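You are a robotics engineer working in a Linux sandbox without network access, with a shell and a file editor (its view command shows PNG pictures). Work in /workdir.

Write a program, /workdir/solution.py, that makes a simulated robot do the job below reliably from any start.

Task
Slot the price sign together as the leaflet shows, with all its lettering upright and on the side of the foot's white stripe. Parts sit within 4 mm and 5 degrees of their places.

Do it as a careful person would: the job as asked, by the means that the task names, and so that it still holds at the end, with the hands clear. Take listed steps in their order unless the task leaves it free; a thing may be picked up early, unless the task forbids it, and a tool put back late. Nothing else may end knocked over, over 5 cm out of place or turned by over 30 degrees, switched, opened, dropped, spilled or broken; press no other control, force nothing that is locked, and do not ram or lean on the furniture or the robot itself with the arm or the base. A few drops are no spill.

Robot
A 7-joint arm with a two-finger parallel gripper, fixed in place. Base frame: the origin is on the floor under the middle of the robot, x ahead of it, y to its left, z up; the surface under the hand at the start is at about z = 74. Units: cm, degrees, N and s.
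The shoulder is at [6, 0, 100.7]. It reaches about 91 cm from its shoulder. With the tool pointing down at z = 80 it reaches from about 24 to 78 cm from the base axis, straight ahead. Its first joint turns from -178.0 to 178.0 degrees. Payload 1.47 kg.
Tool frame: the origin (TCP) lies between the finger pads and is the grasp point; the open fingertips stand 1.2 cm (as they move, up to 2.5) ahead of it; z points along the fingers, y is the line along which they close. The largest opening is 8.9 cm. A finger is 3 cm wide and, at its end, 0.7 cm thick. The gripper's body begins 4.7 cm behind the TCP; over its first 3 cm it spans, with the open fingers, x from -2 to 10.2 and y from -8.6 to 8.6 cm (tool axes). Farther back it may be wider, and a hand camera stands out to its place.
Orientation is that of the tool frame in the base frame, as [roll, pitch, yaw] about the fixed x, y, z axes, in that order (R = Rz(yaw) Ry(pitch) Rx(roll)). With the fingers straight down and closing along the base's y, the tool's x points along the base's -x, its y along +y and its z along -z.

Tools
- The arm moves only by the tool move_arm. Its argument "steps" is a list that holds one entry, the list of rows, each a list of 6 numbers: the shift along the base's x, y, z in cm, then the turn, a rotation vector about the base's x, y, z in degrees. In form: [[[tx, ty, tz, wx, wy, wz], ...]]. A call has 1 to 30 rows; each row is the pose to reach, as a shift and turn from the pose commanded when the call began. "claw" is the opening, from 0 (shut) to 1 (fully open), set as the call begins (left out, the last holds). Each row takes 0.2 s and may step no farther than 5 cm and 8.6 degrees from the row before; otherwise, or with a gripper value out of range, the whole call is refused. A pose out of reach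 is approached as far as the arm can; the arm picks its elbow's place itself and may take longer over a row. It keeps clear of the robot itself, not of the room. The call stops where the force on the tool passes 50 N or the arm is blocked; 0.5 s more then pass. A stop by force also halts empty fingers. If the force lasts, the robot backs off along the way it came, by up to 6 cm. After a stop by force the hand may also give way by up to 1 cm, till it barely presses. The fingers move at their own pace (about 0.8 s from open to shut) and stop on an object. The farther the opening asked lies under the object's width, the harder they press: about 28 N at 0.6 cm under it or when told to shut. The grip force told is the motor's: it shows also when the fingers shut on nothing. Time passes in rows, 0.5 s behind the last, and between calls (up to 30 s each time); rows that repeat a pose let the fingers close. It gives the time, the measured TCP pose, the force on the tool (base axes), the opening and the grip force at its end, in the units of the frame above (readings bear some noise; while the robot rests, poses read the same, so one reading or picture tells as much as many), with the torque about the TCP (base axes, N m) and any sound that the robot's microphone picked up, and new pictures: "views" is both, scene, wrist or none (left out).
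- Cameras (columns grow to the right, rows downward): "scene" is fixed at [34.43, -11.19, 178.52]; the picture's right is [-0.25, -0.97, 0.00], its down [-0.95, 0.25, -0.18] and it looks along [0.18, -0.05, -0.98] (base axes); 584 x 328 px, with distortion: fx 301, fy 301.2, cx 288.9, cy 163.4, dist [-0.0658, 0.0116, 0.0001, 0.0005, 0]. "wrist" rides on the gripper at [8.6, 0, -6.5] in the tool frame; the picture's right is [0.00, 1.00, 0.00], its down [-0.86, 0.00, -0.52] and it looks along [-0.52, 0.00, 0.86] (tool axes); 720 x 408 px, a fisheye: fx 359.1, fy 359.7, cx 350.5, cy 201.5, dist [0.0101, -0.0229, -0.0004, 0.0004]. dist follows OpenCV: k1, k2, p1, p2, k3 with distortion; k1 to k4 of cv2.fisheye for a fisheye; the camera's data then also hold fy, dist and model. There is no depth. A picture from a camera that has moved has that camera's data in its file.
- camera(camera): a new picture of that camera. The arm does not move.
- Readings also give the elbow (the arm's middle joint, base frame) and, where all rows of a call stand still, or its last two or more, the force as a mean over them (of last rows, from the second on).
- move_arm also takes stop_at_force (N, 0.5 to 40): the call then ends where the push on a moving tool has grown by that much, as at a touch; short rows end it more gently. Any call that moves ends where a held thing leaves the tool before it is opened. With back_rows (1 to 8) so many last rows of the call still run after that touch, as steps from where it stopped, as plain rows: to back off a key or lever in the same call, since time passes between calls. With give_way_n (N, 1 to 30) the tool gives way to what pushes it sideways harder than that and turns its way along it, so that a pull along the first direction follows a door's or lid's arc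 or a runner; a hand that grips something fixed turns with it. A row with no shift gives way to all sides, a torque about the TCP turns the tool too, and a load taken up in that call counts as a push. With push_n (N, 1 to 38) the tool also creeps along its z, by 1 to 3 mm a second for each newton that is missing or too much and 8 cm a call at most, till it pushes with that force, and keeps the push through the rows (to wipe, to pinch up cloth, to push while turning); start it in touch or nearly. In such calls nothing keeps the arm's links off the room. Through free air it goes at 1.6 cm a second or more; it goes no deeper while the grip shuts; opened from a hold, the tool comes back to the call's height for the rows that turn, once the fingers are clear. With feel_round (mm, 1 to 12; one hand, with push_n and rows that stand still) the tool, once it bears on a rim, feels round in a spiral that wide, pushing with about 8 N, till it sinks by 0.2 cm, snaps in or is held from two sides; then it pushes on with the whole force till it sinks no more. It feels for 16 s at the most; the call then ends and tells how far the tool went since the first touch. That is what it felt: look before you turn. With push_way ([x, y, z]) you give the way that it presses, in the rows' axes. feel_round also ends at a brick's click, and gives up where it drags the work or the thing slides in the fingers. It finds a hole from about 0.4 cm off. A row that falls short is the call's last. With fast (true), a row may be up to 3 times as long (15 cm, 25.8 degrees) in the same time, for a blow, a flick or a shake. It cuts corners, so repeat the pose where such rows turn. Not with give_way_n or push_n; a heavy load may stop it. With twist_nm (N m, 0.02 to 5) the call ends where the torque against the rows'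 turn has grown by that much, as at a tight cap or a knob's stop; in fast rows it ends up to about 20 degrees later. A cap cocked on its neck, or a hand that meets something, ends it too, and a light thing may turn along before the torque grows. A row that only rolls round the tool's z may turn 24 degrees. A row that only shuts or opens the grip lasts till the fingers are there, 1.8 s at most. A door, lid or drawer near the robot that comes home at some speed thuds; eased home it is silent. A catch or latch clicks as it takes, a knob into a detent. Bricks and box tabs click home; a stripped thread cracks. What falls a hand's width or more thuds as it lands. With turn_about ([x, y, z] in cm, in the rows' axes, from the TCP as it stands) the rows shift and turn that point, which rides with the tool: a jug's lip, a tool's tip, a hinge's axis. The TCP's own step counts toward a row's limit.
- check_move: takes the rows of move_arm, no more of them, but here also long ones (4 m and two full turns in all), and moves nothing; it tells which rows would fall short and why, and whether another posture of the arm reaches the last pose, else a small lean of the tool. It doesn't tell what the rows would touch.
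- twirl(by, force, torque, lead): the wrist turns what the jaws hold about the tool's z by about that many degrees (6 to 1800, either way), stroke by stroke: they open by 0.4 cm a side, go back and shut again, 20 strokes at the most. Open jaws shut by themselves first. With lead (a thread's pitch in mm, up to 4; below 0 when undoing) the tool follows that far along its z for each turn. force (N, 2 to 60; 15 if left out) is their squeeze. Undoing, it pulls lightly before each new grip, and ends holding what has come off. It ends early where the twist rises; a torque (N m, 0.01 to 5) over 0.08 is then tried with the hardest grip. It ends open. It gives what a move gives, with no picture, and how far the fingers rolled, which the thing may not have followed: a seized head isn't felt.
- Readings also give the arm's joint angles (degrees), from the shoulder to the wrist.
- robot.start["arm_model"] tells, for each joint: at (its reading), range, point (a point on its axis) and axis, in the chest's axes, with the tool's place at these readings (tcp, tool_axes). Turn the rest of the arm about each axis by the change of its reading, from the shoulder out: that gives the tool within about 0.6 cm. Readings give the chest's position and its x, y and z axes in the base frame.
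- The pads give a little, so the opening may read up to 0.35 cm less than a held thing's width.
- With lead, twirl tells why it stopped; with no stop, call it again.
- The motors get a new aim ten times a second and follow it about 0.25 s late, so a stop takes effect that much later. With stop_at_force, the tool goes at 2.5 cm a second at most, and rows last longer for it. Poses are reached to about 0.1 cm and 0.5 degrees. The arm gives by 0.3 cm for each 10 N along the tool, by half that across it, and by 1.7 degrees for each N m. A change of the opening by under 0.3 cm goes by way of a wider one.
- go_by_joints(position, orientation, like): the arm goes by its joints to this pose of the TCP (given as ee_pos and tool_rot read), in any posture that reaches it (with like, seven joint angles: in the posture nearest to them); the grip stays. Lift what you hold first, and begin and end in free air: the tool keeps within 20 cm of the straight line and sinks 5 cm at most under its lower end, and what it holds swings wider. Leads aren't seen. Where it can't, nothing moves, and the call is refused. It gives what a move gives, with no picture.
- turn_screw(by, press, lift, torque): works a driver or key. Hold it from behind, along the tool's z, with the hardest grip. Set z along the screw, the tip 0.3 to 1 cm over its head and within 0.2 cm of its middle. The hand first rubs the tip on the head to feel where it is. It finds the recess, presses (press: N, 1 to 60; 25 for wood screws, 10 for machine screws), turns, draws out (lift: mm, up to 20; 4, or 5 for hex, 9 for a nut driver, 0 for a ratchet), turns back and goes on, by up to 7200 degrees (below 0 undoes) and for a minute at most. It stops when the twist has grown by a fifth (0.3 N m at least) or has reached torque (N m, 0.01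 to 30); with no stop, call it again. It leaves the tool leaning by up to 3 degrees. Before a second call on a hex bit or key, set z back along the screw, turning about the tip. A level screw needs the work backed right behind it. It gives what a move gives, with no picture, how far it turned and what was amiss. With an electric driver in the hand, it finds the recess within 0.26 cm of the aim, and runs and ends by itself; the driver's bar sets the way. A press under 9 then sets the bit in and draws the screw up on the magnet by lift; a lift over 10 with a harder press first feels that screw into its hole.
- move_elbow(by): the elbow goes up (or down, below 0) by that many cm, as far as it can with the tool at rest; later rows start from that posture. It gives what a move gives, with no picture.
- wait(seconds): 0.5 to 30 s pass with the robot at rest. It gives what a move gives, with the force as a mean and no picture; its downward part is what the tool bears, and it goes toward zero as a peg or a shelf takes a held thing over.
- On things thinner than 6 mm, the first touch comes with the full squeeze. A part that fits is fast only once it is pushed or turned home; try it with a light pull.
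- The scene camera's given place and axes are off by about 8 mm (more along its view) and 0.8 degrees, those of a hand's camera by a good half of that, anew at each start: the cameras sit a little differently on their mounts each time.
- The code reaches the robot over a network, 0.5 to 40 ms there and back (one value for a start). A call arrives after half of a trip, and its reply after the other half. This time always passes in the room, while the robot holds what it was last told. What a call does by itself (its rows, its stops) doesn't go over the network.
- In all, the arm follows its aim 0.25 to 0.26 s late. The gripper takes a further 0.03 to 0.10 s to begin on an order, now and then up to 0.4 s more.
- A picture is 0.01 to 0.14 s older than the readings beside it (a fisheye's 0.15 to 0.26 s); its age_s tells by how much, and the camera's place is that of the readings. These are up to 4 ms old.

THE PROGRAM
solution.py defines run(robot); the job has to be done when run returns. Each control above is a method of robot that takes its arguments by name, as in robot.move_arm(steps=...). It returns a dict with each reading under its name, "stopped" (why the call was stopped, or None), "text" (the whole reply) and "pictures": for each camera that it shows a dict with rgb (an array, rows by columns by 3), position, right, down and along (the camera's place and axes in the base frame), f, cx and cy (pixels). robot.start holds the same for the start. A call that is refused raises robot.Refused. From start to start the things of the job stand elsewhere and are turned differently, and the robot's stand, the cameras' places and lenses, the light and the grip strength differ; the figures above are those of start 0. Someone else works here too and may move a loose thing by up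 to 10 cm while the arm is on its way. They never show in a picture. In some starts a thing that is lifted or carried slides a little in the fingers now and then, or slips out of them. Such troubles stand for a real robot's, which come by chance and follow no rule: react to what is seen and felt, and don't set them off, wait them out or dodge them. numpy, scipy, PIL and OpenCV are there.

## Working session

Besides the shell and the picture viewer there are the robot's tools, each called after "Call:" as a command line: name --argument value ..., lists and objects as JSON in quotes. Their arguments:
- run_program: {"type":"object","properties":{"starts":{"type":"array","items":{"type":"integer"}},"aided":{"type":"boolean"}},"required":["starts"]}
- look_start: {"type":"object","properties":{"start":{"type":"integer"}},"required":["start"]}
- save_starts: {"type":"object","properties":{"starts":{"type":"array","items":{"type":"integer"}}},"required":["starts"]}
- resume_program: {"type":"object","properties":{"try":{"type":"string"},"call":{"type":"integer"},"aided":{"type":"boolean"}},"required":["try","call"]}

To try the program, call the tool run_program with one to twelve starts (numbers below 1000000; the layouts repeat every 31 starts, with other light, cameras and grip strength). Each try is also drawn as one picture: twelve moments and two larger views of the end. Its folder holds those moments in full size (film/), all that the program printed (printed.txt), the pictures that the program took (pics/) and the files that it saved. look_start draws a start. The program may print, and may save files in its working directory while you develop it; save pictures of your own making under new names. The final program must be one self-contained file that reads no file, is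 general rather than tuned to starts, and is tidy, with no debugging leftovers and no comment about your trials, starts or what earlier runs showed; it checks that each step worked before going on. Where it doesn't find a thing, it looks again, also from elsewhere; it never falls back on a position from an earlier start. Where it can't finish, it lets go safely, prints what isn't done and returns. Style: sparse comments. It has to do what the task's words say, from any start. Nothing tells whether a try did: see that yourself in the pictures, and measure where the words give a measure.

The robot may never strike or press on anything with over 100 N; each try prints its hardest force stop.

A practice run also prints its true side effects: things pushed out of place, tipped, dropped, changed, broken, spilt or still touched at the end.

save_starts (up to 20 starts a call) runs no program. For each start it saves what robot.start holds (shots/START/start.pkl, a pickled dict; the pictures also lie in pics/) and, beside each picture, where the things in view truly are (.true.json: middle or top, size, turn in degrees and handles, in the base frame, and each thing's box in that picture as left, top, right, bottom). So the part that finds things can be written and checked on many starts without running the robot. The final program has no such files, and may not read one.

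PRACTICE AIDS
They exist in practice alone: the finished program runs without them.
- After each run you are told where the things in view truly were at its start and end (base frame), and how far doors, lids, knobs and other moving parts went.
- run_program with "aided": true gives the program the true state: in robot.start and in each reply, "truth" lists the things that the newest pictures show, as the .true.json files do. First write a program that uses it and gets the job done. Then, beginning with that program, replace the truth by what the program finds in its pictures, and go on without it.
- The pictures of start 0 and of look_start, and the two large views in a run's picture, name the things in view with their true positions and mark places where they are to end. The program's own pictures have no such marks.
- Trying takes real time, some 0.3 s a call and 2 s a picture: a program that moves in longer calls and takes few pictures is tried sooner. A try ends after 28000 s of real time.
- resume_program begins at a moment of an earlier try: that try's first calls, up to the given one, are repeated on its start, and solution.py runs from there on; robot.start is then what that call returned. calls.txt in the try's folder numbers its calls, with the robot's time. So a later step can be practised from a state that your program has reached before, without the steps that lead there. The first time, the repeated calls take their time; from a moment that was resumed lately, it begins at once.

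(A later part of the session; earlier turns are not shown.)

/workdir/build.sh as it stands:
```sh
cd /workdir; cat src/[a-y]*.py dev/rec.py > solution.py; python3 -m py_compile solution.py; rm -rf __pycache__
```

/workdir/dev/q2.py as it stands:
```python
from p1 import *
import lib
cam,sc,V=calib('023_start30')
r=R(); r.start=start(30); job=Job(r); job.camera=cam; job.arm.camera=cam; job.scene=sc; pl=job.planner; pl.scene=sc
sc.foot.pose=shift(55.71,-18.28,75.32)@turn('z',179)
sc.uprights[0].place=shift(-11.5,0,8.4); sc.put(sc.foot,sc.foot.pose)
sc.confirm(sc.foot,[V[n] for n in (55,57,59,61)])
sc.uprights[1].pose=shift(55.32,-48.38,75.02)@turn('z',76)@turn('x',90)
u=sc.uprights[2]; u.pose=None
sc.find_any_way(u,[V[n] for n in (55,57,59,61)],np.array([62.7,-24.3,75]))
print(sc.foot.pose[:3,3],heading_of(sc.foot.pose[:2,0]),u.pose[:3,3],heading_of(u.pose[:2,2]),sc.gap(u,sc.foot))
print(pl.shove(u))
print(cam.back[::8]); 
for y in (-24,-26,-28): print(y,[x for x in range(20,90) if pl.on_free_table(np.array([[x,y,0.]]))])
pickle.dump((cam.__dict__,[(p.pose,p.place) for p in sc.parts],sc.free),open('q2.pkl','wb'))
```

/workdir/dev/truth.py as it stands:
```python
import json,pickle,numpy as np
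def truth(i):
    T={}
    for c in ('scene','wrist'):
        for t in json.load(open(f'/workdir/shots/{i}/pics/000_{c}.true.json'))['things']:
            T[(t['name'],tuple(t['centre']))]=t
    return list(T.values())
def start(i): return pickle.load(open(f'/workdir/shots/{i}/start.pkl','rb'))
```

```bash
cd /workdir; cat src/e_scene.py
```

```text
LETTERED = ("name", "price", "header")


class Part:
    """A loose part has a pose; one that sits in the sign also has a place, its pose on the foot."""

    def __init__(self, name, shape, kind, pose=None):
        self.name, self.shape, self.kind = name, shape, kind
        self.pose, self.last_pose, self.place = pose, None, None
        self.lettering, self.facing_known, self.checked = None, False, False

    @property
    def loose(self):
        return self.place is None and self.kind not in ("foot", "rest")

    @property
    def boxes(self):
        return [] if self.pose is None else [(self.pose, half) for half in self.shape.boxes[:2]]


class Scene:
    def __init__(self, camera):
        self.camera = camera
        self.foot, self.header = Part("foot", FOOT, "foot"), Part("header", HEADER, "header")
        self.uprights = [Part("upright", UPRIGHT, "upright") for _ in MORTISES]
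        self.slats = [Part(f"{colour} {kind} slat", Shape(colour, half, 0.2), kind)
                      for colour in ROWS for kind, half in SLAT_HALVES.items()]
        self.rests = {kind: Part(f"{kind} slat rest", shape, "rest") for kind, shape in RESTS.items()}
        self.parts = [self.foot, *self.slats, *self.rests.values(), self.header, *self.uprights]
        self.free, self.random = None, np.random.default_rng(0)

    @property
    def seated(self):
        return [part for part in self.parts if part.place is not None]

    @property
    def known(self):
        return [part for part in self.parts if part.pose is not None]

    def boxes(self, *without):
        return [box for part in self.parts if part not in without for box in part.boxes]

    @staticmethod
    def gap(part, other):
        return gap_to(apply(part.pose, part.shape.edges[:, 0]), 0, other.boxes)

    def put(self, part, pose):
        part.pose, part.last_pose = pose, part.last_pose if pose is None else pose
        if part is self.foot:
            for other in self.seated:
                other.pose = None if pose is None else pose @ other.place

    def fit(self, part, views, reach, pose=None, screens=()):
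        """Fit a loose part near the given or the known pose; the foot with what sits on it, unless that is askew."""
        pose, own = part.pose if pose is None else pose, [(part.shape, ALONE)]
        riders = self.seated if part is self.foot else []
        boxes = self.boxes(part, *riders) + list(screens)
        fit = Fit(own + [(rider.shape, rider.place) for rider in riders], pose, views, ON_TABLE, reach, boxes)
        if riders and fit.match < 0.7:
            boxes += [(pose @ rider.place, rider.shape.half + [0.3, 0.3, 0]) for rider in riders]
            alone = Fit(own, pose, views, ON_TABLE, reach, boxes)
            if alone.good and alone.match > 0.7 and alone.seen > 60:
                return alone
        return fit

    def confirm(self, part, views, screens=()):
        for reach in (0.4, 1.2):
            fit = self.fit(part, views, reach, screens=screens)
            if fit.good:
                self.put(part, fit.pose)
                return True
        return False

    def glimpses(self, part, pose, views, reach):
        """The edges of a part in each view that shows it, however badly the views agree."""
        freedom = (2, 2, 2 if reach > 0.5 else 0.05, 0, 0, 3)
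        fits = [Fit([(part.shape, ALONE)], pose, [view], freedom, reach, self.boxes(part)) for view in views]
        return [fit.found[0] for fit in fits if fit.good]

    def calibrate(self, views, reaches):
        for reach in reaches:
            sightings = [(part, self.glimpses(part, part.pose, views, reach)) for part in self.known
                         if part.kind != "rest"]
            calibrate(self.camera, [(part, edges) for part, edges in sightings if edges])

    def get_bearings(self, views):
        """Learn the camera's colour cast from the table and its mount from the foot."""
        points = grid(np.arange(36.0, 78), np.arange(-55.0, 12), [TABLE])
        tones = np.vstack([view.sample(view.tones(), view.project(points[view.sees(points)])) for view in views])
        self.camera.cast = np.median(tones[tones[:, 0] < np.percentile(tones[:, 0], 60)], 0)

        def support(pose):
            return sum(edges["weight"].sum() for edges in self.glimpses(self.foot, pose, views, 1.5))

        self.foot.pose = max((fit.pose for fit in self.candidates(self.foot, views)), key=support, default=None)
        self.calibrate(views, (1.5, 1.0, 0.6))
        self.foot.pose = None

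    def chart_table(self, views):
        """Mark the table that is free of other things, and where these begin at its back."""
        chart = footprint_map(views, "table", [self.camera.table], [(pose, half + 0.5) for pose, half in self.boxes()])
        taken = cv2.medianBlur(np.uint8(chart < 0.25), 3)
        blank_out(chart, self.boxes(), 2.5, 1.0)
        self.free = cv2.erode(np.uint8(chart > 0.5) & 1 - taken, np.ones((5, 5), np.uint8)) > 0
        solid = cv2.morphologyEx(taken, cv2.MORPH_OPEN, np.ones((5, 5), np.uint8)) & (AREA_X > 72)[:, None]
        front = np.where(solid, AREA_X[:, None], 86.5).min(0).clip(73, 86.5)
        self.camera.back = cv2.erode(front[None], np.ones((1, 11), np.uint8))[0] - 0.5

    def update(self, views, parts, screens=()):
        """Confirm these parts, and search for those that may be taken to rest in the usual way. Returns the lost."""
        lost = [part for part in parts if part.pose is None or not self.confirm(part, views, screens)]
        for part in lost:
            self.put(part, None)
        for part in lost + lost:
            if part.pose is None and (part.last_pose is None or part.kind in ("foot", "rest")):
                self.find(part, views)
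        return [part for part in lost if part.pose is None]

    def candidates(self, part, views):
        table, others = self.camera.table, self.boxes(part)
        if part.kind == "rest":
            for slat, slot in itertools.product(self.slats, (-1, 0, 1)):
                if part is self.rests[slat.kind] and slat.pose is not None and slat.place is None:
                    pose = slat.pose @ shift(y=slot * SLOT_PITCH)
                    yield self.fit(part, views, 0.3, placed(pose, [*pose[:2, 3], table + part.shape.half[2]]))
        elif part.kind == "foot" and self.seated:
            for found, way in itertools.product(search(views, FOOT, table, others), (ALONE, ABOUT)):
                yield self.fit(part, views, 1.2, found.pose @ way)
        else:
            yield from search(views, part.shape, table + (SLOT_FLOOR if part.kind in BAYS else 0), others)
            for slat, slot in itertools.product(self.slats, (-2, -1, 1, 2)):
                if slat.kind == part.kind and slat.pose is not None and slat.place is None:
                    yield self.fit(part, views, 0.3, slat.pose @ shift(y=slot * SLOT_PITCH))

    def find(self, part, views):
        fit = max(self.candidates(part, views), key=lambda fit: fit.merit, default=None)
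        if fit is None or not fit.good:
            return
        pose = fit.pose
        if part is self.foot and not self.seated:
            pose = min((pose, pose @ ABOUT), key=lambda way: self.hole_tone(way, views))
        self.put(part, pose)
        part.facing_known = part.kind not in LETTERED

    def hole_tone(self, foot, views):
        """Brightness where the middle mortise would be, against the wood beside it."""
        points = apply(foot, grid([MORTISES[1]], (0, -2, 2), [FOOT.half[2]]))
        tones = [view.sample(view.tones(), view.project(points))[:, 2] for view in views if view.sees(points).all()]
        return np.mean([tone[0] - tone[1:].mean() for tone in tones] or [0])

    def find_any_way(self, part, views, point):
        """Search near the point for a part that may lie or lean in any way."""
        shape, boxes = part.shape, self.boxes(part)
        traces, fits = Traces(views, shape.colour, self.known, self.free), []
        for _ in range(4):
            guess = traces.guess(shape, point, self.random) @ shape.lengthwise
            for roll in (0, 45, 90, 135) if shape.colour == "wood" else (0,):
                pose = guess @ turn("z", roll) @ inv(shape.lengthwise)
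                for reach in (1.0, 0.5):
                    fit = Fit([(shape, ALONE)], pose, views, ANY_WAY, reach, boxes)
                    pose = fit.pose
                fits += [fit] * bool(fit.good)
            if any(fit.match > 0.8 for fit in fits):
                break
        if not fits:
            return
        fit = max(fits, key=lambda fit: fit.match)
        axis = fit.pose[:3, abs(fit.pose[2, :3]).argmax()]
        flat = spin(np.degrees(np.cross(axis, [0, 0, np.sign(axis[2])]))) @ fit.pose
        flat = placed(flat, [*fit.pose[:2, 3], self.camera.table + (abs(flat[2, :3]) * shape.boxes).sum(1).max()])
        lying = self.fit(part, views, 0.4, flat)
        note('any way', part.name, fit.pose[:3, 3], fit.pose[2, :3], f'{fit.match:.2f} lying {lying.match:.2f}', len(fits))
        if apart(flat, fit.pose)[0] < 0.35 and apart(flat, fit.pose)[1] < 8 and lying.match > fit.match - 0.07:
            fit = lying
        if fit.match > 0.57:
            self.put(part, fit.pose)
            part.facing_known = part.kind not in LETTERED

    def read_facings(self, views):
        """Tell front from back by the lettering, and up from down by how that looked when it was first read."""
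        for part in self.known:
            if part.facing_known:
                continue
            faces = [[see_face(view, part.shape, part.pose @ way, self.boxes(part)) for view in views] for way in (ALONE, ABOUT)]
            front, back = [max((face.contrast for face in side if face), default=0) for side in faces]
            if max(front, back) < 0.33 or abs(front - back) < 0.15:
                continue
            pose = part.pose @ (ALONE if front > back else ABOUT)
            patch = max(filter(None, faces[int(front < back)]), key=lambda face: face.sharpness).patch
            if part.lettering is None:
                part.lettering = patch
            else:
                note('read', part.name, resemblance(patch, part.lettering), resemblance(patch[::-1, ::-1], part.lettering))
                if resemblance(patch[::-1, ::-1], part.lettering) > resemblance(patch, part.lettering) + 0.06 * pose[2, 2]:
                    pose = pose @ DOWN
            self.put(part, pose)
            part.facing_known = True

    def misfit(self, part, views):
        """How many tolerances the part is from its place in the sign, and its pose; inf if it isn't seen near there."""
        base = shift(z=-part.shape.half[2])
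        rise = 0.03 if part.checked else 2
        freedom = (0.2, 0.03, rise, 0.5, 3, 0.3) if part.kind in BAYS else (0.03, 0.03, rise, 3, 3, 1)
        for reach in (0.3, 1.0):
            fit = Fit([(part.shape, inv(base))], part.pose @ base, views, freedom, reach, self.boxes(part), self.foot.pose)
            note('inspect', part.name, fit.change, f'{fit.seen:.0f} {fit.match:.2f} {fit.tint:.2f}')
            if fit.good:
                pose = fit.pose @ inv(base)
                distance, angle = apart(pose, part.pose)
                lean = np.degrees(norm(pose[:2, 2])) if part.kind == "upright" else 0
                return max(distance / 0.4, angle / 5, lean / 2), pose
        return np.inf, None
```

```bash
cd /workdir; sh build.sh; cd dev; export OMP_NUM_THREADS=1; time python q2.py; time python p1.py > p1_new2.txt; diff <(sed 's/ [0-9]*s / /' p1_new.txt) <(sed 's/ [0-9]*s / /' p1_new2.txt) | head -80
```

```text
any way upright [ 62.7  -24.27  75.15] [-1.   -0.01 -0.  ] 0.86 lying 0.85 4
[ 55.71 -18.3   75.32] 178.761153252852 [ 62.7  -24.28  75.12] 179.7074426978309 0.12167526525000483
Push(tool=array([[  1.  ,  -0.01,  -0.  ,  62.7 ],
       [ -0.01,  -1.  ,   0.  , -24.73],
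       [ -0.  ,   0.  ,  -1.  ,  78.67],
       [  0.  ,   0.  ,   0.  ,   1.  ]]), step=array([-0.02, -3.6 ,  0.  ]), rolls=True)
[72.5 72.5 72.5 72.5 72.5 72.5 86.  81.9 76.7 76.3 76.3 75.9 75.9 75.5 75.5 75.5 75.1 75.1 74.7 74.7 74.7 76.7 80.7 86.  86.  86.  86.  86.  86.  86.  86.  86.  86.
 85.9 85.9 80.7 80.7]
-24 [22, 23, 24, 25, 26, 27, 28, 29, 30, 31, 32, 33, 34, 35, 36, 37, 38, 39, 40, 41, 42, 43, 44, 45, 46, 47, 48, 49, 50, 51, 52, 53, 54, 55, 56, 57, 58, 59, 60, 61, 62, 63, 64, 65, 66, 67, 68, 69, 70, 71, 72, 73, 74]
-26 [22, 23, 24, 25, 26, 27, 28, 29, 30, 31, 32, 33, 34, 35, 36, 37, 38, 39, 40, 41, 42, 43, 44, 45, 46, 47, 48, 49, 50, 51, 52, 53, 54, 55, 56, 57, 58, 59, 60, 61, 62, 63, 64, 65, 66, 67, 68, 69, 70, 71, 72, 73, 74]
-28 [22, 23, 24, 25, 26, 27, 28, 29, 30, 31, 32, 33, 34, 35, 36, 37, 38, 39, 40, 41, 42, 43, 44, 45, 46, 47, 48, 49, 50, 51, 52, 53, 54, 55, 56, 57, 58, 59, 60, 61, 62, 63, 64, 65, 66, 67, 68, 69, 70, 71, 72, 73, 74]
3,4c3,4
< 2 [1.9] drag[-3.36  0.99]0 hook2.1 uu0.8 uu2.9 uu5.1r10z2.2 bn0.4 bp0.4 rn0.5 rp2.0r5 yn0.5 yp0.4 hh0.2
< 3 [0.0] uu1.1 uu1.0 uu1.4 bn0.2 bp0.2 rn2.3 rp0.2 yn0.4 yp0.2 hh0.2
---
> 2 [1.9] drag[-3.36  0.99]0 hook2.1 uu0.8 uu4.3l55 uu1.6 bn0.4 bp0.4 rn0.5 rp2.0r5 yn0.5 yp0.4 hh0.2
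> 3 [0.0] uu1.3 uu1.0 uu1.4 bn0.2 bp0.2 rn2.3 rp0.2 yn0.4 yp0.2 hh0.2
6c6
< 5 [0.0] uu1.3 uu1.4 uu2.9 bn0.2 bp0.2 rn0.3 rp1.2r5 yn0.2 yp0.2 hh0.7
---
> 5 [0.0] uu1.3 uu1.4 uu3.8r10 bn0.2 bp0.2 rn0.3 rp1.2r5 yn0.2 yp0.2 hh0.7
9c9
< 8 [0.0] uu1.7l55 uu1.0 uu1.2 bn0.2 bp1.3r5 rn0.3 rp3.0l20T >aside rp0.7 yn0.2 yp0.2 hh0.2
---
> 8 [0.0] uu1.7 uu1.0 uu1.2 bn0.2 bp1.3r5 rn0.3 rp4.4l20T >aside rp0.7 yn0.2 yp0.2 hh0.2
11,15c11,15
< 10 [0.0] uu1.1 uu1.1 uu1.7 bn0.4 bp0.4 rn0.6 rp1.4r5 yn0.4 yp0.4 hh0.5
< 11 [0.0] uu1.3 uu1.2 uu0.7 bn0.4 bp1.7 rn0.5 rp1.2l20 >aside rp0.2 yn0.4 yp0.6 hh0.5
< 12 [0.0] uu1.8l55 uu1.6 uu1.4 bn0.3 bp0.3 rn0.4 rp0.4 yn0.4 yp0.3 hh0.9
< 13 [0.0] uu0.9 uu1.2 uu4.6T bn0.4 bp0.5 rn0.5 rp0.5 yn0.4 yp0.5 hh0.5
< 14 [0.0] uu1.2l55 uu0.9 uu0.6 bn0.6 bp1.0 rn0.7 rp5.0r9l12 yn0.6 yp0.4 hh1.0
---
> 10 [0.0] uu1.3 uu1.1 uu1.7 bn0.4 bp0.4 rn0.6 rp1.4r5 yn0.4 yp0.4 hh0.5
> 11 [0.0] uu1.8 uu1.2 uu0.7 bn0.4 bp1.7 rn0.5 rp1.2l20 >aside rp0.2 yn0.4 yp0.6 hh0.5
> 12 [0.0] uu1.9 uu1.2 uu1.6 bn0.3 bp0.3 rn0.4 rp0.4 yn0.4 yp0.3 hh0.9
> 13 [0.0] uu0.9 uu1.2 uu4.6r18 bn0.4 bp0.5 rn0.5 rp0.5 yn0.4 yp0.5 hh0.5
> 14 [0.0] uu1.3 uu0.9 uu0.6 bn0.6 bp1.0 rn0.7 rp5.0r9l12 yn0.6 yp0.4 hh1.0
18c18
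< 17 [0.0] uu1.0 uu1.6 uu1.6 bn0.2 bp0.2 rn1.5 rp2.6r9 yn0.4 yp0.2 hh0.5
---
> 17 [0.0] uu1.0 uu1.7 uu1.6 bn0.2 bp0.2 rn1.5 rp2.6r9 yn0.4 yp0.2 hh0.5
20c20
< 19 [1.4] drag[-3.48  0.41]0 hook2.0 uu1.3 uu1.5 uu1.9 bn0.4 bp0.5 rn0.4 rp2.6r9 yn0.4 yp0.5 hh0.4
---
> 19 [1.4] drag[-3.48  0.41]0 hook2.0 uu1.3 uu1.6 uu1.9 bn0.4 bp0.5 rn0.4 rp2.6r9 yn0.4 yp0.5 hh0.4
23c23
< 22 [0.0] uu0.6 uu0.6 uu0.6 bn0.5 bp0.4 rn0.7 rp2.9r9 yn0.5 yp0.4 hh4.0r9
---
> 22 [0.0] uu0.6 uu0.6 uu0.6 bn0.5 bp0.4 rn0.7 rp2.9r9 yn0.5 yp0.4 hh5.6l35T >aside hh0.3
25c25
< 24 [1.2] drag[-3.36  0.98]0 hook1.5 uu1.4 uu1.1 uu1.3 bn0.3 bp0.2 rn0.5 rp2.6r9 yn0.3 yp0.2 hh0.7
---
> 24 [1.2] drag[-3.36  0.98]0 hook1.5 uu1.5 uu1.1 uu1.3 bn0.3 bp0.2 rn0.5 rp2.6r9 yn0.3 yp0.2 hh0.7
27c27
< 26 [0.0] uu1.6 uu1.2 uu1.8 bn0.3 bp0.3 rn0.5 rp0.3 yn0.3 yp0.3 hh0.3
---
> 26 [0.0] uu1.0 uu3.0 uu1.9 bn0.3 bp0.3 rn0.5 rp0.3 yn0.3 yp0.3 hh0.3
29c29
< 28 [0.0] uu1.4 uu1.8 uu2.3 bn0.4 bp0.4 rn0.5 rp2.1r5 yn0.4 yp0.4 hh0.4
---
> 28 [0.0] uu1.6 uu1.8 uu2.3 bn0.4 bp0.4 rn0.5 rp2.1r5 yn0.4 yp0.4 hh0.4
real	0m58.123s
user	0m54.608s
sys	0m0.701s

real	6m7.109s
user	10m44.137s
sys	0m0.927s
```

```bash
cd /workdir; sh build.sh; grep -n "^DROP" solution.py
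```

```text
1812:DROP = [('upright', 'lift|way|end|over'), ('blue name slat|blue price slat|red name slat|red price slat|yellow name slat|yellow price slat|header', 'lift|lift|way|end')]
```

Call:
run_program --starts '[30,33,22,2,5,26,13,8,40,41,42,43]' --aided true

```text
start 30: the program ran to its end; ended at 1420 s after 568 calls; force stops 0; side effects: none; picture: runs/027_start30/film.png
truly, at the start (base frame, cm): sign foot middle [55.7, -18.3, 75.4], turned 179.0 degrees; grooved upright middle [62.5, -31.0, 75.1], turned -112.0 degrees; grooved upright middle [60.1, -41.1, 75.1], turned -88.0 degrees; grooved upright middle [55.3, -48.4, 75.1], turned -105.0 degrees; blue name slat middle [61.7, 9.4, 76.9], turned -88.0 degrees; red name slat middle [50.7, 9.0, 76.9], turned -88.0 degrees; yellow name slat middle [56.2, 9.2, 76.9], turned -88.0 degrees; blue price slat middle [74.6, 4.6, 76.9], turned -104.0 degrees; red price slat middle [80.0, 3.3, 76.9], turned -104.0 degrees; yellow price slat middle [69.3, 5.9, 76.9], turned -104.0 degrees; header rail middle [42.0, 9.4, 76.2], turned -90.0 degrees
truly, at the end (base frame, cm): sign foot middle [55.7, -18.3, 75.4], turned 179.0 degrees; grooved upright middle [67.2, -18.6, 83.8], turned -1.0 degrees; grooved upright middle [51.7, -18.2, 83.8], turned -1.0 degrees; grooved upright middle [44.2, -18.1, 83.8], turned 179.0 degrees; blue name slat middle [59.5, -18.4, 79.1], turned 179.0 degrees; red name slat middle [59.5, -18.4, 83.7], turned 179.0 degrees; yellow name slat middle [56.1, 9.2, 76.9], turned -88.0 degrees; blue price slat middle [48.0, -18.2, 79.1], turned 179.0 degrees; red price slat middle [81.9, -7.0, 74.7], turned 103.0 degrees; yellow price slat middle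 [69.0, 6.0, 76.9], turned -104.0 degrees; header rail middle [42.0, 9.4, 76.2], turned -90.0 degrees; price slat rest middle [74.4, 4.6, 74.8], turned -104.0 degrees; name slat rest middle [56.1, 9.2, 74.8], turned -88.0 degrees; white line plug middle [66.2, 28.4, 74.8], turned -18.0 degrees; yellow line plug middle [60.8, 28.4, 74.8], turned -18.0 degrees; plastic cup middle [91.1, 14.4, 80.4], turned 170.0 degrees
Not done: the red price slat is not to be found. Missing from the sign: red price slat, yellow name slat, yellow price slat, header.
calls 564 real 2134 cpu 356 troubles 9

start 33: the program ran to its end; ended at 1188 s after 440 calls; force stops 0; side effects: none; picture: runs/027_start33/film.png
truly, at the start (base frame, cm): sign foot middle [70.8, -19.1, 75.4], turned 89.0 degrees; grooved upright middle [62.1, -41.4, 75.1], turned -90.0 degrees; grooved upright middle [56.3, -46.5, 75.1], turned -95.0 degrees; grooved upright middle [58.0, -56.2, 75.1], turned -83.0 degrees; blue name slat middle [60.1, 6.1, 76.9], turned -70.0 degrees; red name slat middle [49.8, 2.4, 76.9], turned -70.0 degrees; yellow name slat middle [54.9, 4.3, 76.9], turned -70.0 degrees; blue price slat middle [74.2, 2.6, 76.9], turned -102.0 degrees; red price slat middle [79.6, 1.5, 76.9], turned -102.0 degrees; yellow price slat middle [68.9, 3.8, 76.9], turned -102.0 degrees; header rail middle [54.6, -23.1, 76.2], turned 106.0 degrees; name slat rest middle [54.9, 4.3, 74.8], turned -70.0 degrees
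truly, at the end (base frame, cm): sign foot middle [67.7, -18.1, 75.4], turned 89.0 degrees; grooved upright middle [67.9, -6.7, 83.8], turned -91.0 degrees; grooved upright middle [67.8, -14.1, 83.8], turned 89.0 degrees; grooved upright middle [67.6, -29.7, 83.8], turned 89.0 degrees; blue name slat middle [67.6, -21.9, 79.1], turned 89.0 degrees; red name slat middle [67.7, -21.9, 83.7], turned 89.0 degrees; yellow name slat middle [67.7, -21.9, 88.3], turned 89.0 degrees; blue price slat middle [67.9, -10.4, 79.1], turned 89.0 degrees; red price slat middle [67.9, -10.4, 83.7], turned 89.0 degrees; yellow price slat middle [67.9, -10.4, 88.3], turned 89.0 degrees; header rail middle [67.8, -18.2, 93.0], turned 89.0 degrees; name slat rest middle [54.9, 4.3, 74.8], turned -70.0 degrees; price slat rest middle [74.1, 2.7, 74.8], turned -102.0 degrees; price sign leaflet middle [92.1, -32.7, 87.3], turned -90.0 degrees; plastic cup middle [91.5, -6.0, 80.4], turned 90.0 degrees
calls 435 real 1775 cpu 276 troubles 6

start 22: the program ran to its end; ended at 834 s after 331 calls; force stops 0; side effects: none; picture: runs/027_start22/film.png
truly, at the start (base frame, cm): sign foot middle [54.4, -20.1, 75.4], turned 14.0 degrees; grooved upright middle [54.4, -38.0, 75.1], turned -66.0 degrees; grooved upright middle [56.0, -46.8, 75.1], turned -89.0 degrees; grooved upright middle [58.9, -55.4, 75.1], turned -105.0 degrees; blue name slat middle [52.2, 0.2, 76.9], turned -97.0 degrees; red name slat middle [41.3, 1.5, 76.9], turned -97.0 degrees; yellow name slat middle [46.7, 0.9, 76.9], turned -97.0 degrees; blue price slat middle [74.9, 4.0, 76.9], turned -80.0 degrees; red price slat middle [80.3, 5.0, 76.9], turned -80.0 degrees; yellow price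 slat middle [69.5, 3.0, 76.9], turned -80.0 degrees; header rail middle [75.4, -16.8, 76.2], turned -80.0 degrees; name slat rest middle [46.7, 0.9, 74.8], turned -97.0 degrees; red line plug middle [50.0, 23.4, 74.8], turned -18.0 degrees; blue line plug middle [55.4, 23.4, 74.8], turned -18.0 degrees; yellow line plug middle [60.8, 23.4, 74.8], turned -18.0 degrees; price slat rest middle [74.9, 4.0, 74.8], turned -80.0 degrees
truly, at the end (base frame, cm): sign foot middle [54.4, -20.1, 75.4], turned 14.0 degrees; grooved upright middle [65.5, -17.3, 83.8], turned 14.0 degrees; grooved upright middle [58.2, -19.1, 83.8], turned 14.0 degrees; grooved upright middle [43.2, -22.8, 83.8], turned 14.0 degrees; blue name slat middle [50.7, -21.0, 79.1], turned 14.0 degrees; red name slat middle [50.7, -21.0, 83.7], turned 14.0 degrees; yellow name slat middle [50.7, -21.0, 88.3], turned 14.0 degrees; blue price slat middle [61.9, -18.2, 79.1], turned 14.0 degrees; red price slat middle [61.8, -18.2, 83.7], turned 14.0 degrees; yellow price slat middle [61.8, -18.3, 88.3], turned 14.0 degrees; header rail middle [54.3, -20.1, 93.0], turned 14.0 degrees; name slat rest middle [46.8, 1.0, 74.8], turned -95.0 degrees; price slat rest middle [74.8, 4.0, 74.8], turned -79.0 degrees; plastic cup middle [91.5, -6.0, 80.4], turned 90.0 degrees; plastic cup middle [91.3, 1.7, 80.4], turned 130.0 degrees; red line plug middle [50.0, 23.4, 74.8], turned -18.0 degrees
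calls 328 real 1351 cpu 168 troubles 2

start 2: the program ran to its end; ended at 1021 s after 377 calls; force stops 0; side effects: none; picture: runs/027_start2/film.png
truly, at the start (base frame, cm): sign foot middle [70.8, -19.1, 75.4], turned 89.0 degrees; grooved upright middle [62.1, -41.4, 75.1], turned -90.0 degrees; grooved upright middle [56.3, -46.5, 75.1], turned -95.0 degrees; grooved upright middle [58.0, -56.2, 75.1], turned -83.0 degrees; blue name slat middle [60.1, 6.1, 76.9], turned -70.0 degrees; red name slat middle [49.8, 2.4, 76.9], turned -70.0 degrees; yellow name slat middle [54.9, 4.3, 76.9], turned -70.0 degrees; blue price slat middle [74.2, 2.6, 76.9], turned -102.0 degrees; red price slat middle [79.6, 1.5, 76.9], turned -102.0 degrees; yellow price slat middle [68.9, 3.8, 76.9], turned -102.0 degrees; header rail middle [54.6, -23.1, 76.2], turned 106.0 degrees; name slat rest middle [54.9, 4.3, 74.8], turned -70.0 degrees; price slat rest middle [74.2, 2.6, 74.8], turned -102.0 degrees; red line plug middle [50.0, 23.4, 74.8], turned -18.0 degrees
truly, at the end (base frame, cm): sign foot middle [67.6, -18.1, 75.4], turned 89.0 degrees; grooved upright middle [67.7, -14.1, 83.8], turned 89.0 degrees; grooved upright middle [67.8, -6.6, 83.8], turned 88.0 degrees; grooved upright middle [67.4, -29.6, 83.8], turned 89.0 degrees; blue name slat middle [67.6, -21.9, 79.1], turned 89.0 degrees; red name slat middle [67.6, -21.8, 83.7], turned 89.0 degrees; yellow name slat middle [67.5, -21.9, 88.3], turned 89.0 degrees; blue price slat middle [67.7, -10.3, 79.1], turned 89.0 degrees; red price slat middle [67.8, -10.4, 83.7], turned 89.0 degrees; yellow price slat middle [67.7, -10.4, 88.3], turned 89.0 degrees; header rail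 middle [67.6, -18.1, 93.0], turned 89.0 degrees; name slat rest middle [55.3, 4.5, 74.8], turned -70.0 degrees; price slat rest middle [74.4, 2.6, 74.8], turned -102.0 degrees; price sign leaflet middle [92.1, -32.7, 87.3], turned -90.0 degrees; plastic cup middle [91.5, -6.0, 80.4], turned 90.0 degrees
calls 372 real 1619 cpu 227 troubles 4

start 5: the program ran to its end; ended at 1331 s after 541 calls; force stops 0; side effects: none; picture: runs/027_start5/film.png
truly, at the start (base frame, cm): sign foot middle [54.1, -12.0, 75.4], turned -90.0 degrees; grooved upright middle [59.8, -31.1, 75.1], turned -86.0 degrees; grooved upright middle [58.3, -38.8, 75.1], turned -95.0 degrees; grooved upright middle [56.5, -47.2, 75.1], turned -94.0 degrees; blue name slat middle [60.9, 14.0, 76.9], turned -88.0 degrees; red name slat middle [49.9, 13.7, 76.9], turned -88.0 degrees; yellow name slat middle [55.4, 13.9, 76.9], turned -88.0 degrees; blue price slat middle [72.3, 3.4, 76.9], turned -86.0 degrees; red price slat middle [77.8, 3.8, 76.9], turned -86.0 degrees; yellow price slat middle [66.9, 3.0, 76.9], turned -86.0 degrees; header rail middle [38.0, -18.4, 76.2], turned 118.0 degrees
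truly, at the end (base frame, cm): sign foot middle [54.0, -12.0, 75.4], turned -91.0 degrees; grooved upright middle [54.1, -0.5, 83.8], turned 89.0 degrees; grooved upright middle [53.9, -23.5, 83.8], turned 89.0 degrees; grooved upright middle [53.9, -16.0, 83.8], turned -90.0 degrees; blue name slat middle [54.0, -8.2, 79.1], turned -91.0 degrees; red name slat middle [54.0, -8.3, 83.7], turned -91.0 degrees; yellow name slat middle [54.0, -8.3, 88.3], turned -91.0 degrees; blue price slat middle [53.9, -19.8, 79.1], turned -91.0 degrees; red price slat middle [53.9, -19.9, 83.7], turned -90.0 degrees; yellow price slat middle [53.9, -19.8, 88.3], turned -91.0 degrees; header rail middle [53.9, -12.1, 93.1], turned -91.0 degrees; price slat rest middle [72.0, 3.4, 74.8], turned -86.0 degrees; plastic cup middle [91.5, -1.0, 80.4], turned 90.0 degrees; name slat rest middle [55.4, 13.9, 74.8], turned -88.0 degrees; plastic cup middle [91.3, 6.7, 80.4], turned 130.0 degrees; price sign leaflet middle [87.7, -34.2, 87.3], turned -103.0 degrees
calls 538 real 1991 cpu 298 troubles 3

start 26: the program crashed; ended at 222 s after 68 calls; force stops 0; side effects: none; picture: runs/027_start26/film.png
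truly, at the start (base frame, cm): sign foot middle [66.7, -20.3, 75.4], turned -101.0 degrees; grooved upright middle [57.9, -40.4, 75.1], turned -96.0 degrees; grooved upright middle [63.8, -46.1, 75.1], turned -93.0 degrees; grooved upright middle [54.8, -54.3, 75.1], turned -94.0 degrees; blue name slat middle [51.7, -0.9, 76.9], turned -102.0 degrees; red name slat middle [40.9, 1.4, 76.9], turned -102.0 degrees; yellow name slat middle [46.3, 0.3, 76.9], turned -102.0 degrees; blue price slat middle [68.9, 9.7, 76.9], turned -96.0 degrees; red price slat middle [74.4, 9.2, 76.9], turned -96.0 degrees; yellow price slat middle [63.4, 10.2, 76.9], turned -96.0 degrees; header rail middle [43.8, -24.0, 76.2], turned -145.0 degrees
truly, at the end (base frame, cm): sign foot middle [66.7, -20.3, 75.4], turned -101.0 degrees; grooved upright middle [65.9, -24.3, 83.8], turned 79.0 degrees; grooved upright middle [59.6, 3.7, 75.2], turned 67.0 degrees; grooved upright middle [64.5, -31.7, 83.8], turned 79.0 degrees; blue name slat middle [51.3, -0.8, 76.9], turned -102.0 degrees; red name slat middle [40.9, 1.4, 76.9], turned -102.0 degrees; yellow name slat middle [46.3, 0.3, 76.9], turned -102.0 degrees; blue price slat middle [68.9, 9.7, 76.9], turned -96.0 degrees; red price slat middle [74.4, 9.2, 76.9], turned -96.0 degrees; yellow price slat middle [63.4, 10.2, 76.9], turned -96.0 degrees; header rail middle [43.8, -24.0, 76.2], turned -145.0 degrees; name slat rest middle [46.3, 0.3, 74.8], turned -102.0 degrees; price slat rest middle [68.9, 9.7, 74.8], turned -96.0 degrees; plastic cup middle [91.5, -6.0, 80.4], turned 90.0 degrees; plastic cup middle [91.3, 1.7, 80.4], turned 130.0 degrees; yellow line plug middle [60.8, 23.3, 74.8], turned -18.0 degrees
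calls 67 real 592 cpu 69 troubles 0
Traceback (most recent call last):
  File "solution.py", line 1894, in run
    rec.job.run()
    ~~~~~~~~~~~^^
  File "solution.py", line 1787, in run
    self.install()
    ~~~~~~~~~~~~^^
  File "solution.py", line 1720, in install
    self.put(goals)
    ~~~~~~~~^^^^^^^
  File "solution.py", line 1513, in put
    goal = self.sight(goals, attempt > 0)
  File "solution.py", line 1496, in sight
    view = arm.travel(lookout, joints, look=True)
  File "solution.py", line 750, in travel
    view = self.move(*ladder[-2::-1], tool, guard=15, opening=opening, look=look)
  File "solution.py", line 673, in move
    view = self.send(rows, opening, look and not poses, **options)
  File "solution.py", line 658, in send
    return View(self.camera, reply["pictures"]["wrist"], self.tool, self.opening) if look else None
                             ~~~~~~~~~~~~~~~~~^^^^^^^^^
KeyError: 'wrist'

start 13: the program ran to its end; ended at 949 s after 356 calls; force stops 0; side effects: none; picture: runs/027_start13/film.png
truly, at the start (base frame, cm): sign foot middle [61.4, -17.5, 75.4], turned 92.0 degrees; grooved upright middle [63.5, -36.8, 75.1], turned -97.0 degrees; grooved upright middle [56.8, -44.5, 75.1], turned -80.0 degrees; grooved upright middle [52.6, -51.7, 75.1], turned -83.0 degrees; blue name slat middle [56.8, 7.4, 76.9], turned -92.0 degrees; red name slat middle [45.8, 7.7, 76.9], turned -92.0 degrees; yellow name slat middle [51.3, 7.5, 76.9], turned -92.0 degrees; blue price slat middle [68.8, 8.5, 76.9], turned -58.0 degrees; red price slat middle [73.5, 11.5, 76.9], turned -58.0 degrees; yellow price slat middle [64.2, 5.6, 76.9], turned -58.0 degrees; header rail middle [36.8, -17.8, 76.2], turned 50.0 degrees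; name slat rest middle [51.3, 7.5, 74.8], turned -92.0 degrees
truly, at the end (base frame, cm): sign foot middle [61.4, -17.5, 75.4], turned 92.0 degrees; grooved upright middle [61.0, -6.0, 83.8], turned 92.0 degrees; grooved upright middle [61.9, -29.0, 83.8], turned 92.0 degrees; grooved upright middle [61.3, -13.5, 83.8], turned 92.0 degrees; blue name slat middle [61.6, -21.3, 79.1], turned 92.0 degrees; red name slat middle [61.6, -21.3, 83.7], turned 92.0 degrees; yellow name slat middle [61.5, -21.2, 88.3], turned 92.0 degrees; blue price slat middle [61.1, -9.8, 79.1], turned 92.0 degrees; red price slat middle [61.1, -9.7, 83.7], turned 92.0 degrees; yellow price slat middle [61.2, -9.7, 88.3], turned 92.0 degrees; header rail middle [61.5, -17.4, 93.0], turned 92.0 degrees; name slat rest middle [51.3, 7.5, 74.8], turned -92.0 degrees; price sign leaflet middle [87.2, -35.6, 87.3], turned -88.0 degrees
calls 352 real 1480 cpu 205 troubles 4

start 8: the program ran to its end; ended at 1098 s after 398 calls; force stops 0; side effects: none; picture: runs/027_start8/film.png
truly, at the start (base frame, cm): sign foot middle [65.2, -7.6, 75.4], turned -69.0 degrees; grooved upright middle [62.8, -31.0, 75.1], turned -85.0 degrees; grooved upright middle [61.7, -37.1, 75.1], turned -92.0 degrees; grooved upright middle [62.6, -43.9, 75.1], turned -82.0 degrees; blue name slat middle [60.8, 21.6, 76.9], turned -79.0 degrees; red name slat middle [49.9, 19.6, 76.9], turned -79.0 degrees; yellow name slat middle [55.3, 20.6, 76.9], turned -79.0 degrees; blue price slat middle [77.1, 13.8, 76.9], turned -86.0 degrees; red price slat middle [82.6, 14.2, 76.9], turned -86.0 degrees; yellow price slat middle [71.6, 13.4, 76.9], turned -86.0 degrees; header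 rail middle [47.4, -13.7, 76.2], turned -111.0 degrees
truly, at the end (base frame, cm): sign foot middle [65.2, -7.6, 75.4], turned -69.0 degrees; grooved upright middle [69.3, -18.3, 83.8], turned 111.0 degrees; grooved upright middle [66.7, -11.3, 83.8], turned -69.0 degrees; grooved upright middle [61.1, 3.2, 83.8], turned 111.0 degrees; blue name slat middle [63.9, -4.1, 79.1], turned -69.0 degrees; red name slat middle [63.9, -4.1, 83.7], turned -69.0 degrees; yellow name slat middle [63.9, -4.1, 88.3], turned -69.0 degrees; blue price slat middle [68.0, -14.9, 79.1], turned -69.0 degrees; red price slat middle [68.0, -14.8, 83.7], turned -70.0 degrees; yellow price slat middle [68.1, -14.9, 88.3], turned -69.0 degrees; header rail middle [65.3, -7.6, 93.0], turned -69.0 degrees; plastic cup middle [91.5, 4.0, 80.4], turned 90.0 degrees; price slat rest middle [76.8, 13.8, 74.8], turned -86.0 degrees; plastic cup middle [91.3, 11.7, 80.4], turned 130.0 degrees; plastic cup middle [91.1, 19.4, 80.4], turned 170.0 degrees; plastic cup middle [99.1, 4.3, 80.4], turned -110.0 degrees
calls 394 real 1658 cpu 247 troubles 5

start 40: the program crashed; ended at 163 s after 45 calls; force stops 0; side effects: none; picture: runs/027_start40/film.png
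truly, at the start (base frame, cm): sign foot middle [66.2, -18.5, 75.4], turned -101.0 degrees; grooved upright middle [51.6, -37.9, 75.1], turned -83.0 degrees; grooved upright middle [55.3, -45.4, 75.1], turned -98.0 degrees; grooved upright middle [57.2, -55.4, 75.1], turned -114.0 degrees; blue name slat middle [54.6, 4.5, 76.9], turned -94.0 degrees; red name slat middle [43.7, 5.4, 76.9], turned -94.0 degrees; yellow name slat middle [49.1, 5.0, 76.9], turned -94.0 degrees; blue price slat middle [68.5, 5.1, 76.9], turned -91.0 degrees; red price slat middle [73.9, 5.0, 76.9], turned -91.0 degrees; yellow price slat middle [63.0, 5.2, 76.9], turned -91.0 degrees; header rail middle [37.8, -22.8, 76.2], turned 154.0 degrees; red line plug middle [50.0, 23.4, 74.8], turned -18.0 degrees; blue line plug middle [55.4, 23.4, 74.8], turned -18.0 degrees; name slat rest middle [49.1, 5.0, 74.8], turned -94.0 degrees; yellow line plug middle [60.8, 23.4, 74.8], turned -18.0 degrees
truly, at the end (base frame, cm): sign foot middle [66.2, -18.5, 75.4], turned -101.0 degrees; grooved upright middle [64.0, -29.8, 83.8], turned 79.0 degrees; grooved upright middle [57.4, -21.6, 82.9], turned 76.0 degrees; grooved upright middle [57.2, -55.4, 75.1], turned -114.0 degrees; blue name slat middle [54.6, 4.5, 76.9], turned -94.0 degrees; blue price slat middle [68.5, 5.1, 76.9], turned -91.0 degrees; red price slat middle [73.9, 5.0, 76.9], turned -91.0 degrees; yellow price slat middle [63.0, 5.2, 76.9], turned -91.0 degrees; header rail middle [37.8, -22.8, 76.2], turned 154.0 degrees; name slat rest middle [49.1, 5.0, 74.8], turned -94.0 degrees; price sign leaflet middle [88.7, -34.3, 87.3], turned -90.0 degrees; price slat rest middle [68.5, 5.1, 74.8], turned -91.0 degrees
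calls 44 real 505 cpu 62 troubles 0
Traceback (most recent call last):
  File "solution.py", line 1894, in run
    rec.job.run()
    ~~~~~~~~~~~^^
  File "solution.py", line 1787, in run
    self.install()
    ~~~~~~~~~~~~^^
  File "solution.py", line 1720, in install
    self.put(goals)
    ~~~~~~~~^^^^^^^
  File "solution.py", line 1513, in put
    goal = self.sight(goals, attempt > 0)
  File "solution.py", line 1496, in sight
    view = arm.travel(lookout, joints, look=True)
  File "solution.py", line 750, in travel
    view = self.move(*ladder[-2::-1], tool, guard=15, opening=opening, look=look)
  File "solution.py", line 673, in move
    view = self.send(rows, opening, look and not poses, **options)
  File "solution.py", line 658, in send
    return View(self.camera, reply["pictures"]["wrist"], self.tool, self.opening) if look else None
                             ~~~~~~~~~~~~~~~~~^^^^^^^^^
KeyError: 'wrist'

start 41: the program crashed; ended at 114 s after 27 calls; force stops 0; side effects: none; picture: runs/027_start41/film.png
truly, at the start (base frame, cm): sign foot middle [65.4, -24.0, 75.4], turned -104.0 degrees; grooved upright middle [54.2, -45.5, 75.1], turned -90.0 degrees; grooved upright middle [60.9, -51.3, 75.1], turned -88.0 degrees; grooved upright middle [53.2, -57.5, 75.1], turned -94.0 degrees; blue name slat middle [52.4, 2.1, 76.9], turned -79.0 degrees; red name slat middle [41.6, 0.0, 76.9], turned -79.0 degrees; yellow name slat middle [47.0, 1.1, 76.9], turned -79.0 degrees; blue price slat middle [72.4, -1.6, 76.9], turned -112.0 degrees; red price slat middle [77.4, -3.7, 76.9], turned -112.0 degrees; yellow price slat middle [67.3, 0.5, 76.9], turned -112.0 degrees; header rail middle [37.8, -36.9, 76.2], turned -103.0 degrees
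truly, at the end (base frame, cm): sign foot middle [65.4, -24.0, 75.4], turned -104.0 degrees; grooved upright middle [54.6, -31.9, 82.9], turned 75.0 degrees; grooved upright middle [60.9, -51.3, 75.1], turned -88.0 degrees; grooved upright middle [53.2, -57.5, 75.1], turned -94.0 degrees; blue name slat middle [52.4, 2.1, 76.9], turned -79.0 degrees; yellow name slat middle [47.0, 1.1, 76.9], turned -79.0 degrees; blue price slat middle [72.4, -1.6, 76.9], turned -112.0 degrees; red price slat middle [77.4, -3.7, 76.9], turned -112.0 degrees; yellow price slat middle [67.3, 0.5, 76.9], turned -112.0 degrees; header rail middle [37.8, -36.9, 76.2], turned -103.0 degrees; price sign leaflet middle [85.7, -45.0, 87.3], turned -88.0 degrees
calls 26 real 415 cpu 55 troubles 0
Traceback (most recent call last):
  File "solution.py", line 1894, in run
    rec.job.run()
    ~~~~~~~~~~~^^
  File "solution.py", line 1787, in run
    self.install()
    ~~~~~~~~~~~~^^
  File "solution.py", line 1720, in install
    self.put(goals)
    ~~~~~~~~^^^^^^^
  File "solution.py", line 1513, in put
    goal = self.sight(goals, attempt > 0)
  File "solution.py", line 1496, in sight
    view = arm.travel(lookout, joints, look=True)
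  File "solution.py", line 750, in travel
    view = self.move(*ladder[-2::-1], tool, guard=15, opening=opening, look=look)
  File "solution.py", line 673, in move
    view = self.send(rows, opening, look and not poses, **options)
  File "solution.py", line 658, in send
    return View(self.camera, reply["pictures"]["wrist"], self.tool, self.opening) if look else None
                             ~~~~~~~~~~~~~~~~~^^^^^^^^^
KeyError: 'wrist'

start 42: the program crashed; ended at 194 s after 63 calls; force stops 0; side effects: none; picture: runs/027_start42/film.png
truly, at the start (base frame, cm): sign foot middle [65.5, 2.8, 75.4], turned 49.0 degrees; grooved upright middle [55.7, -18.3, 75.1], turned -98.0 degrees; grooved upright middle [62.3, -25.5, 75.1], turned -102.0 degrees; grooved upright middle [66.8, -34.3, 75.1], turned -76.0 degrees; blue name slat middle [61.2, 31.8, 76.9], turned -80.0 degrees; red name slat middle [50.3, 29.9, 76.9], turned -80.0 degrees; yellow name slat middle [55.8, 30.9, 76.9], turned -80.0 degrees; blue price slat middle [73.3, 23.4, 76.9], turned -104.0 degrees; red price slat middle [78.6, 22.1, 76.9], turned -104.0 degrees; yellow price slat middle [68.0, 24.8, 76.9], turned -104.0 degrees; header rail middle [44.1, 5.3, 76.2], turned -89.0 degrees; name slat rest middle [55.8, 30.9, 74.8], turned -80.0 degrees; price slat rest middle [73.3, 23.4, 74.8], turned -104.0 degrees
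truly, at the end (base frame, cm): sign foot middle [65.5, 2.8, 75.4], turned 49.0 degrees; grooved upright middle [73.0, 11.5, 83.8], turned 49.0 degrees; grooved upright middle [55.1, 6.3, 75.2], turned -139.0 degrees; grooved upright middle [66.8, -34.3, 75.1], turned -76.0 degrees; blue name slat middle [61.2, 31.8, 76.9], turned -80.0 degrees; red name slat middle [50.3, 29.9, 76.9], turned -80.0 degrees; yellow name slat middle [55.8, 30.9, 76.9], turned -80.0 degrees; blue price slat middle [73.3, 23.4, 76.9], turned -104.0 degrees; red price slat middle [78.6, 22.1, 76.9], turned -104.0 degrees; yellow price slat middle [68.0, 24.8, 76.9], turned -104.0 degrees; header rail middle [44.1, 5.3, 76.2], turned -89.0 degrees; price slat rest middle [73.3, 23.4, 74.8], turned -104.0 degrees; name slat rest middle [55.8, 30.9, 74.8], turned -80.0 degrees; plastic cup middle [91.5, 14.0, 80.4], turned 90.0 degrees; plastic cup middle [91.3, 21.7, 80.4], turned 130.0 degrees; plastic cup middle [91.1, 29.4, 80.4], turned 170.0 degrees
calls 62 real 590 cpu 75 troubles 0
Traceback (most recent call last):
  File "solution.py", line 1894, in run
    rec.job.run()
    ~~~~~~~~~~~^^
  File "solution.py", line 1787, in run
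    self.install()
    ~~~~~~~~~~~~^^
  File "solution.py", line 1720, in install
    self.put(goals)
    ~~~~~~~~^^^^^^^
  File "solution.py", line 1513, in put
    goal = self.sight(goals, attempt > 0)
  File "solution.py", line 1496, in sight
    view = arm.travel(lookout, joints, look=True)
  File "solution.py", line 750, in travel
    view = self.move(*ladder[-2::-1], tool, guard=15, opening=opening, look=look)
  File "solution.py", line 673, in move
    view = self.send(rows, opening, look and not poses, **options)
  File "solution.py", line 658, in send
    return View(self.camera, reply["pictures"]["wrist"], self.tool, self.opening) if look else None
                             ~~~~~~~~~~~~~~~~~^^^^^^^^^
KeyError: 'wrist'

start 43: the program ran to its end; ended at 925 s after 347 calls; force stops 0; side effects: sign header is still touched; picture: runs/027_start43/film.png
truly, at the start (base frame, cm): sign foot middle [66.4, -9.7, 75.4], turned 105.0 degrees; grooved upright middle [59.0, -30.3, 75.1], turned -92.0 degrees; grooved upright middle [60.4, -36.4, 75.1], turned -93.0 degrees; grooved upright middle [66.3, -43.8, 75.1], turned -105.0 degrees; blue name slat middle [51.5, 13.1, 76.9], turned -116.0 degrees; red name slat middle [41.6, 17.9, 76.9], turned -116.0 degrees; yellow name slat middle [46.6, 15.5, 76.9], turned -116.0 degrees; blue price slat middle [67.8, 20.1, 76.9], turned -115.0 degrees; red price slat middle [72.7, 17.8, 76.9], turned -115.0 degrees; yellow price slat middle [62.8, 22.4, 76.9], turned -115.0 degrees; header rail middle [40.5, -5.0, 76.2], turned 2.0 degrees; red line plug middle [50.0, 33.4, 74.8], turned -18.0 degrees; name slat rest middle [46.6, 15.5, 74.8], turned -116.0 degrees; blue line plug middle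 [55.4, 33.4, 74.8], turned -18.0 degrees; yellow line plug middle [60.8, 33.4, 74.8], turned -18.0 degrees; white line plug middle [66.2, 33.4, 74.8], turned -18.0 degrees
truly, at the end (base frame, cm): sign foot middle [66.3, -9.7, 75.4], turned 105.0 degrees; grooved upright middle [69.3, -20.9, 83.8], turned 105.0 degrees; grooved upright middle [63.3, 1.4, 83.8], turned 105.0 degrees; grooved upright middle [65.3, -5.9, 83.8], turned 104.0 degrees; blue name slat middle [67.2, -13.4, 79.1], turned 105.0 degrees; red name slat middle [67.3, -13.3, 83.7], turned 105.0 degrees; yellow name slat middle [67.3, -13.3, 88.3], turned 105.0 degrees; blue price slat middle [64.3, -2.2, 79.1], turned 105.0 degrees; red price slat middle [64.4, -2.2, 83.7], turned 105.0 degrees; yellow price slat middle [64.3, -2.3, 88.3], turned 105.0 degrees; header rail middle [49.9, -12.2, 97.8], turned 39.0 degrees
Not done: the hand met something on its way down. Missing from the sign: header.
calls 343 real 1541 cpu 216 troubles 11
```

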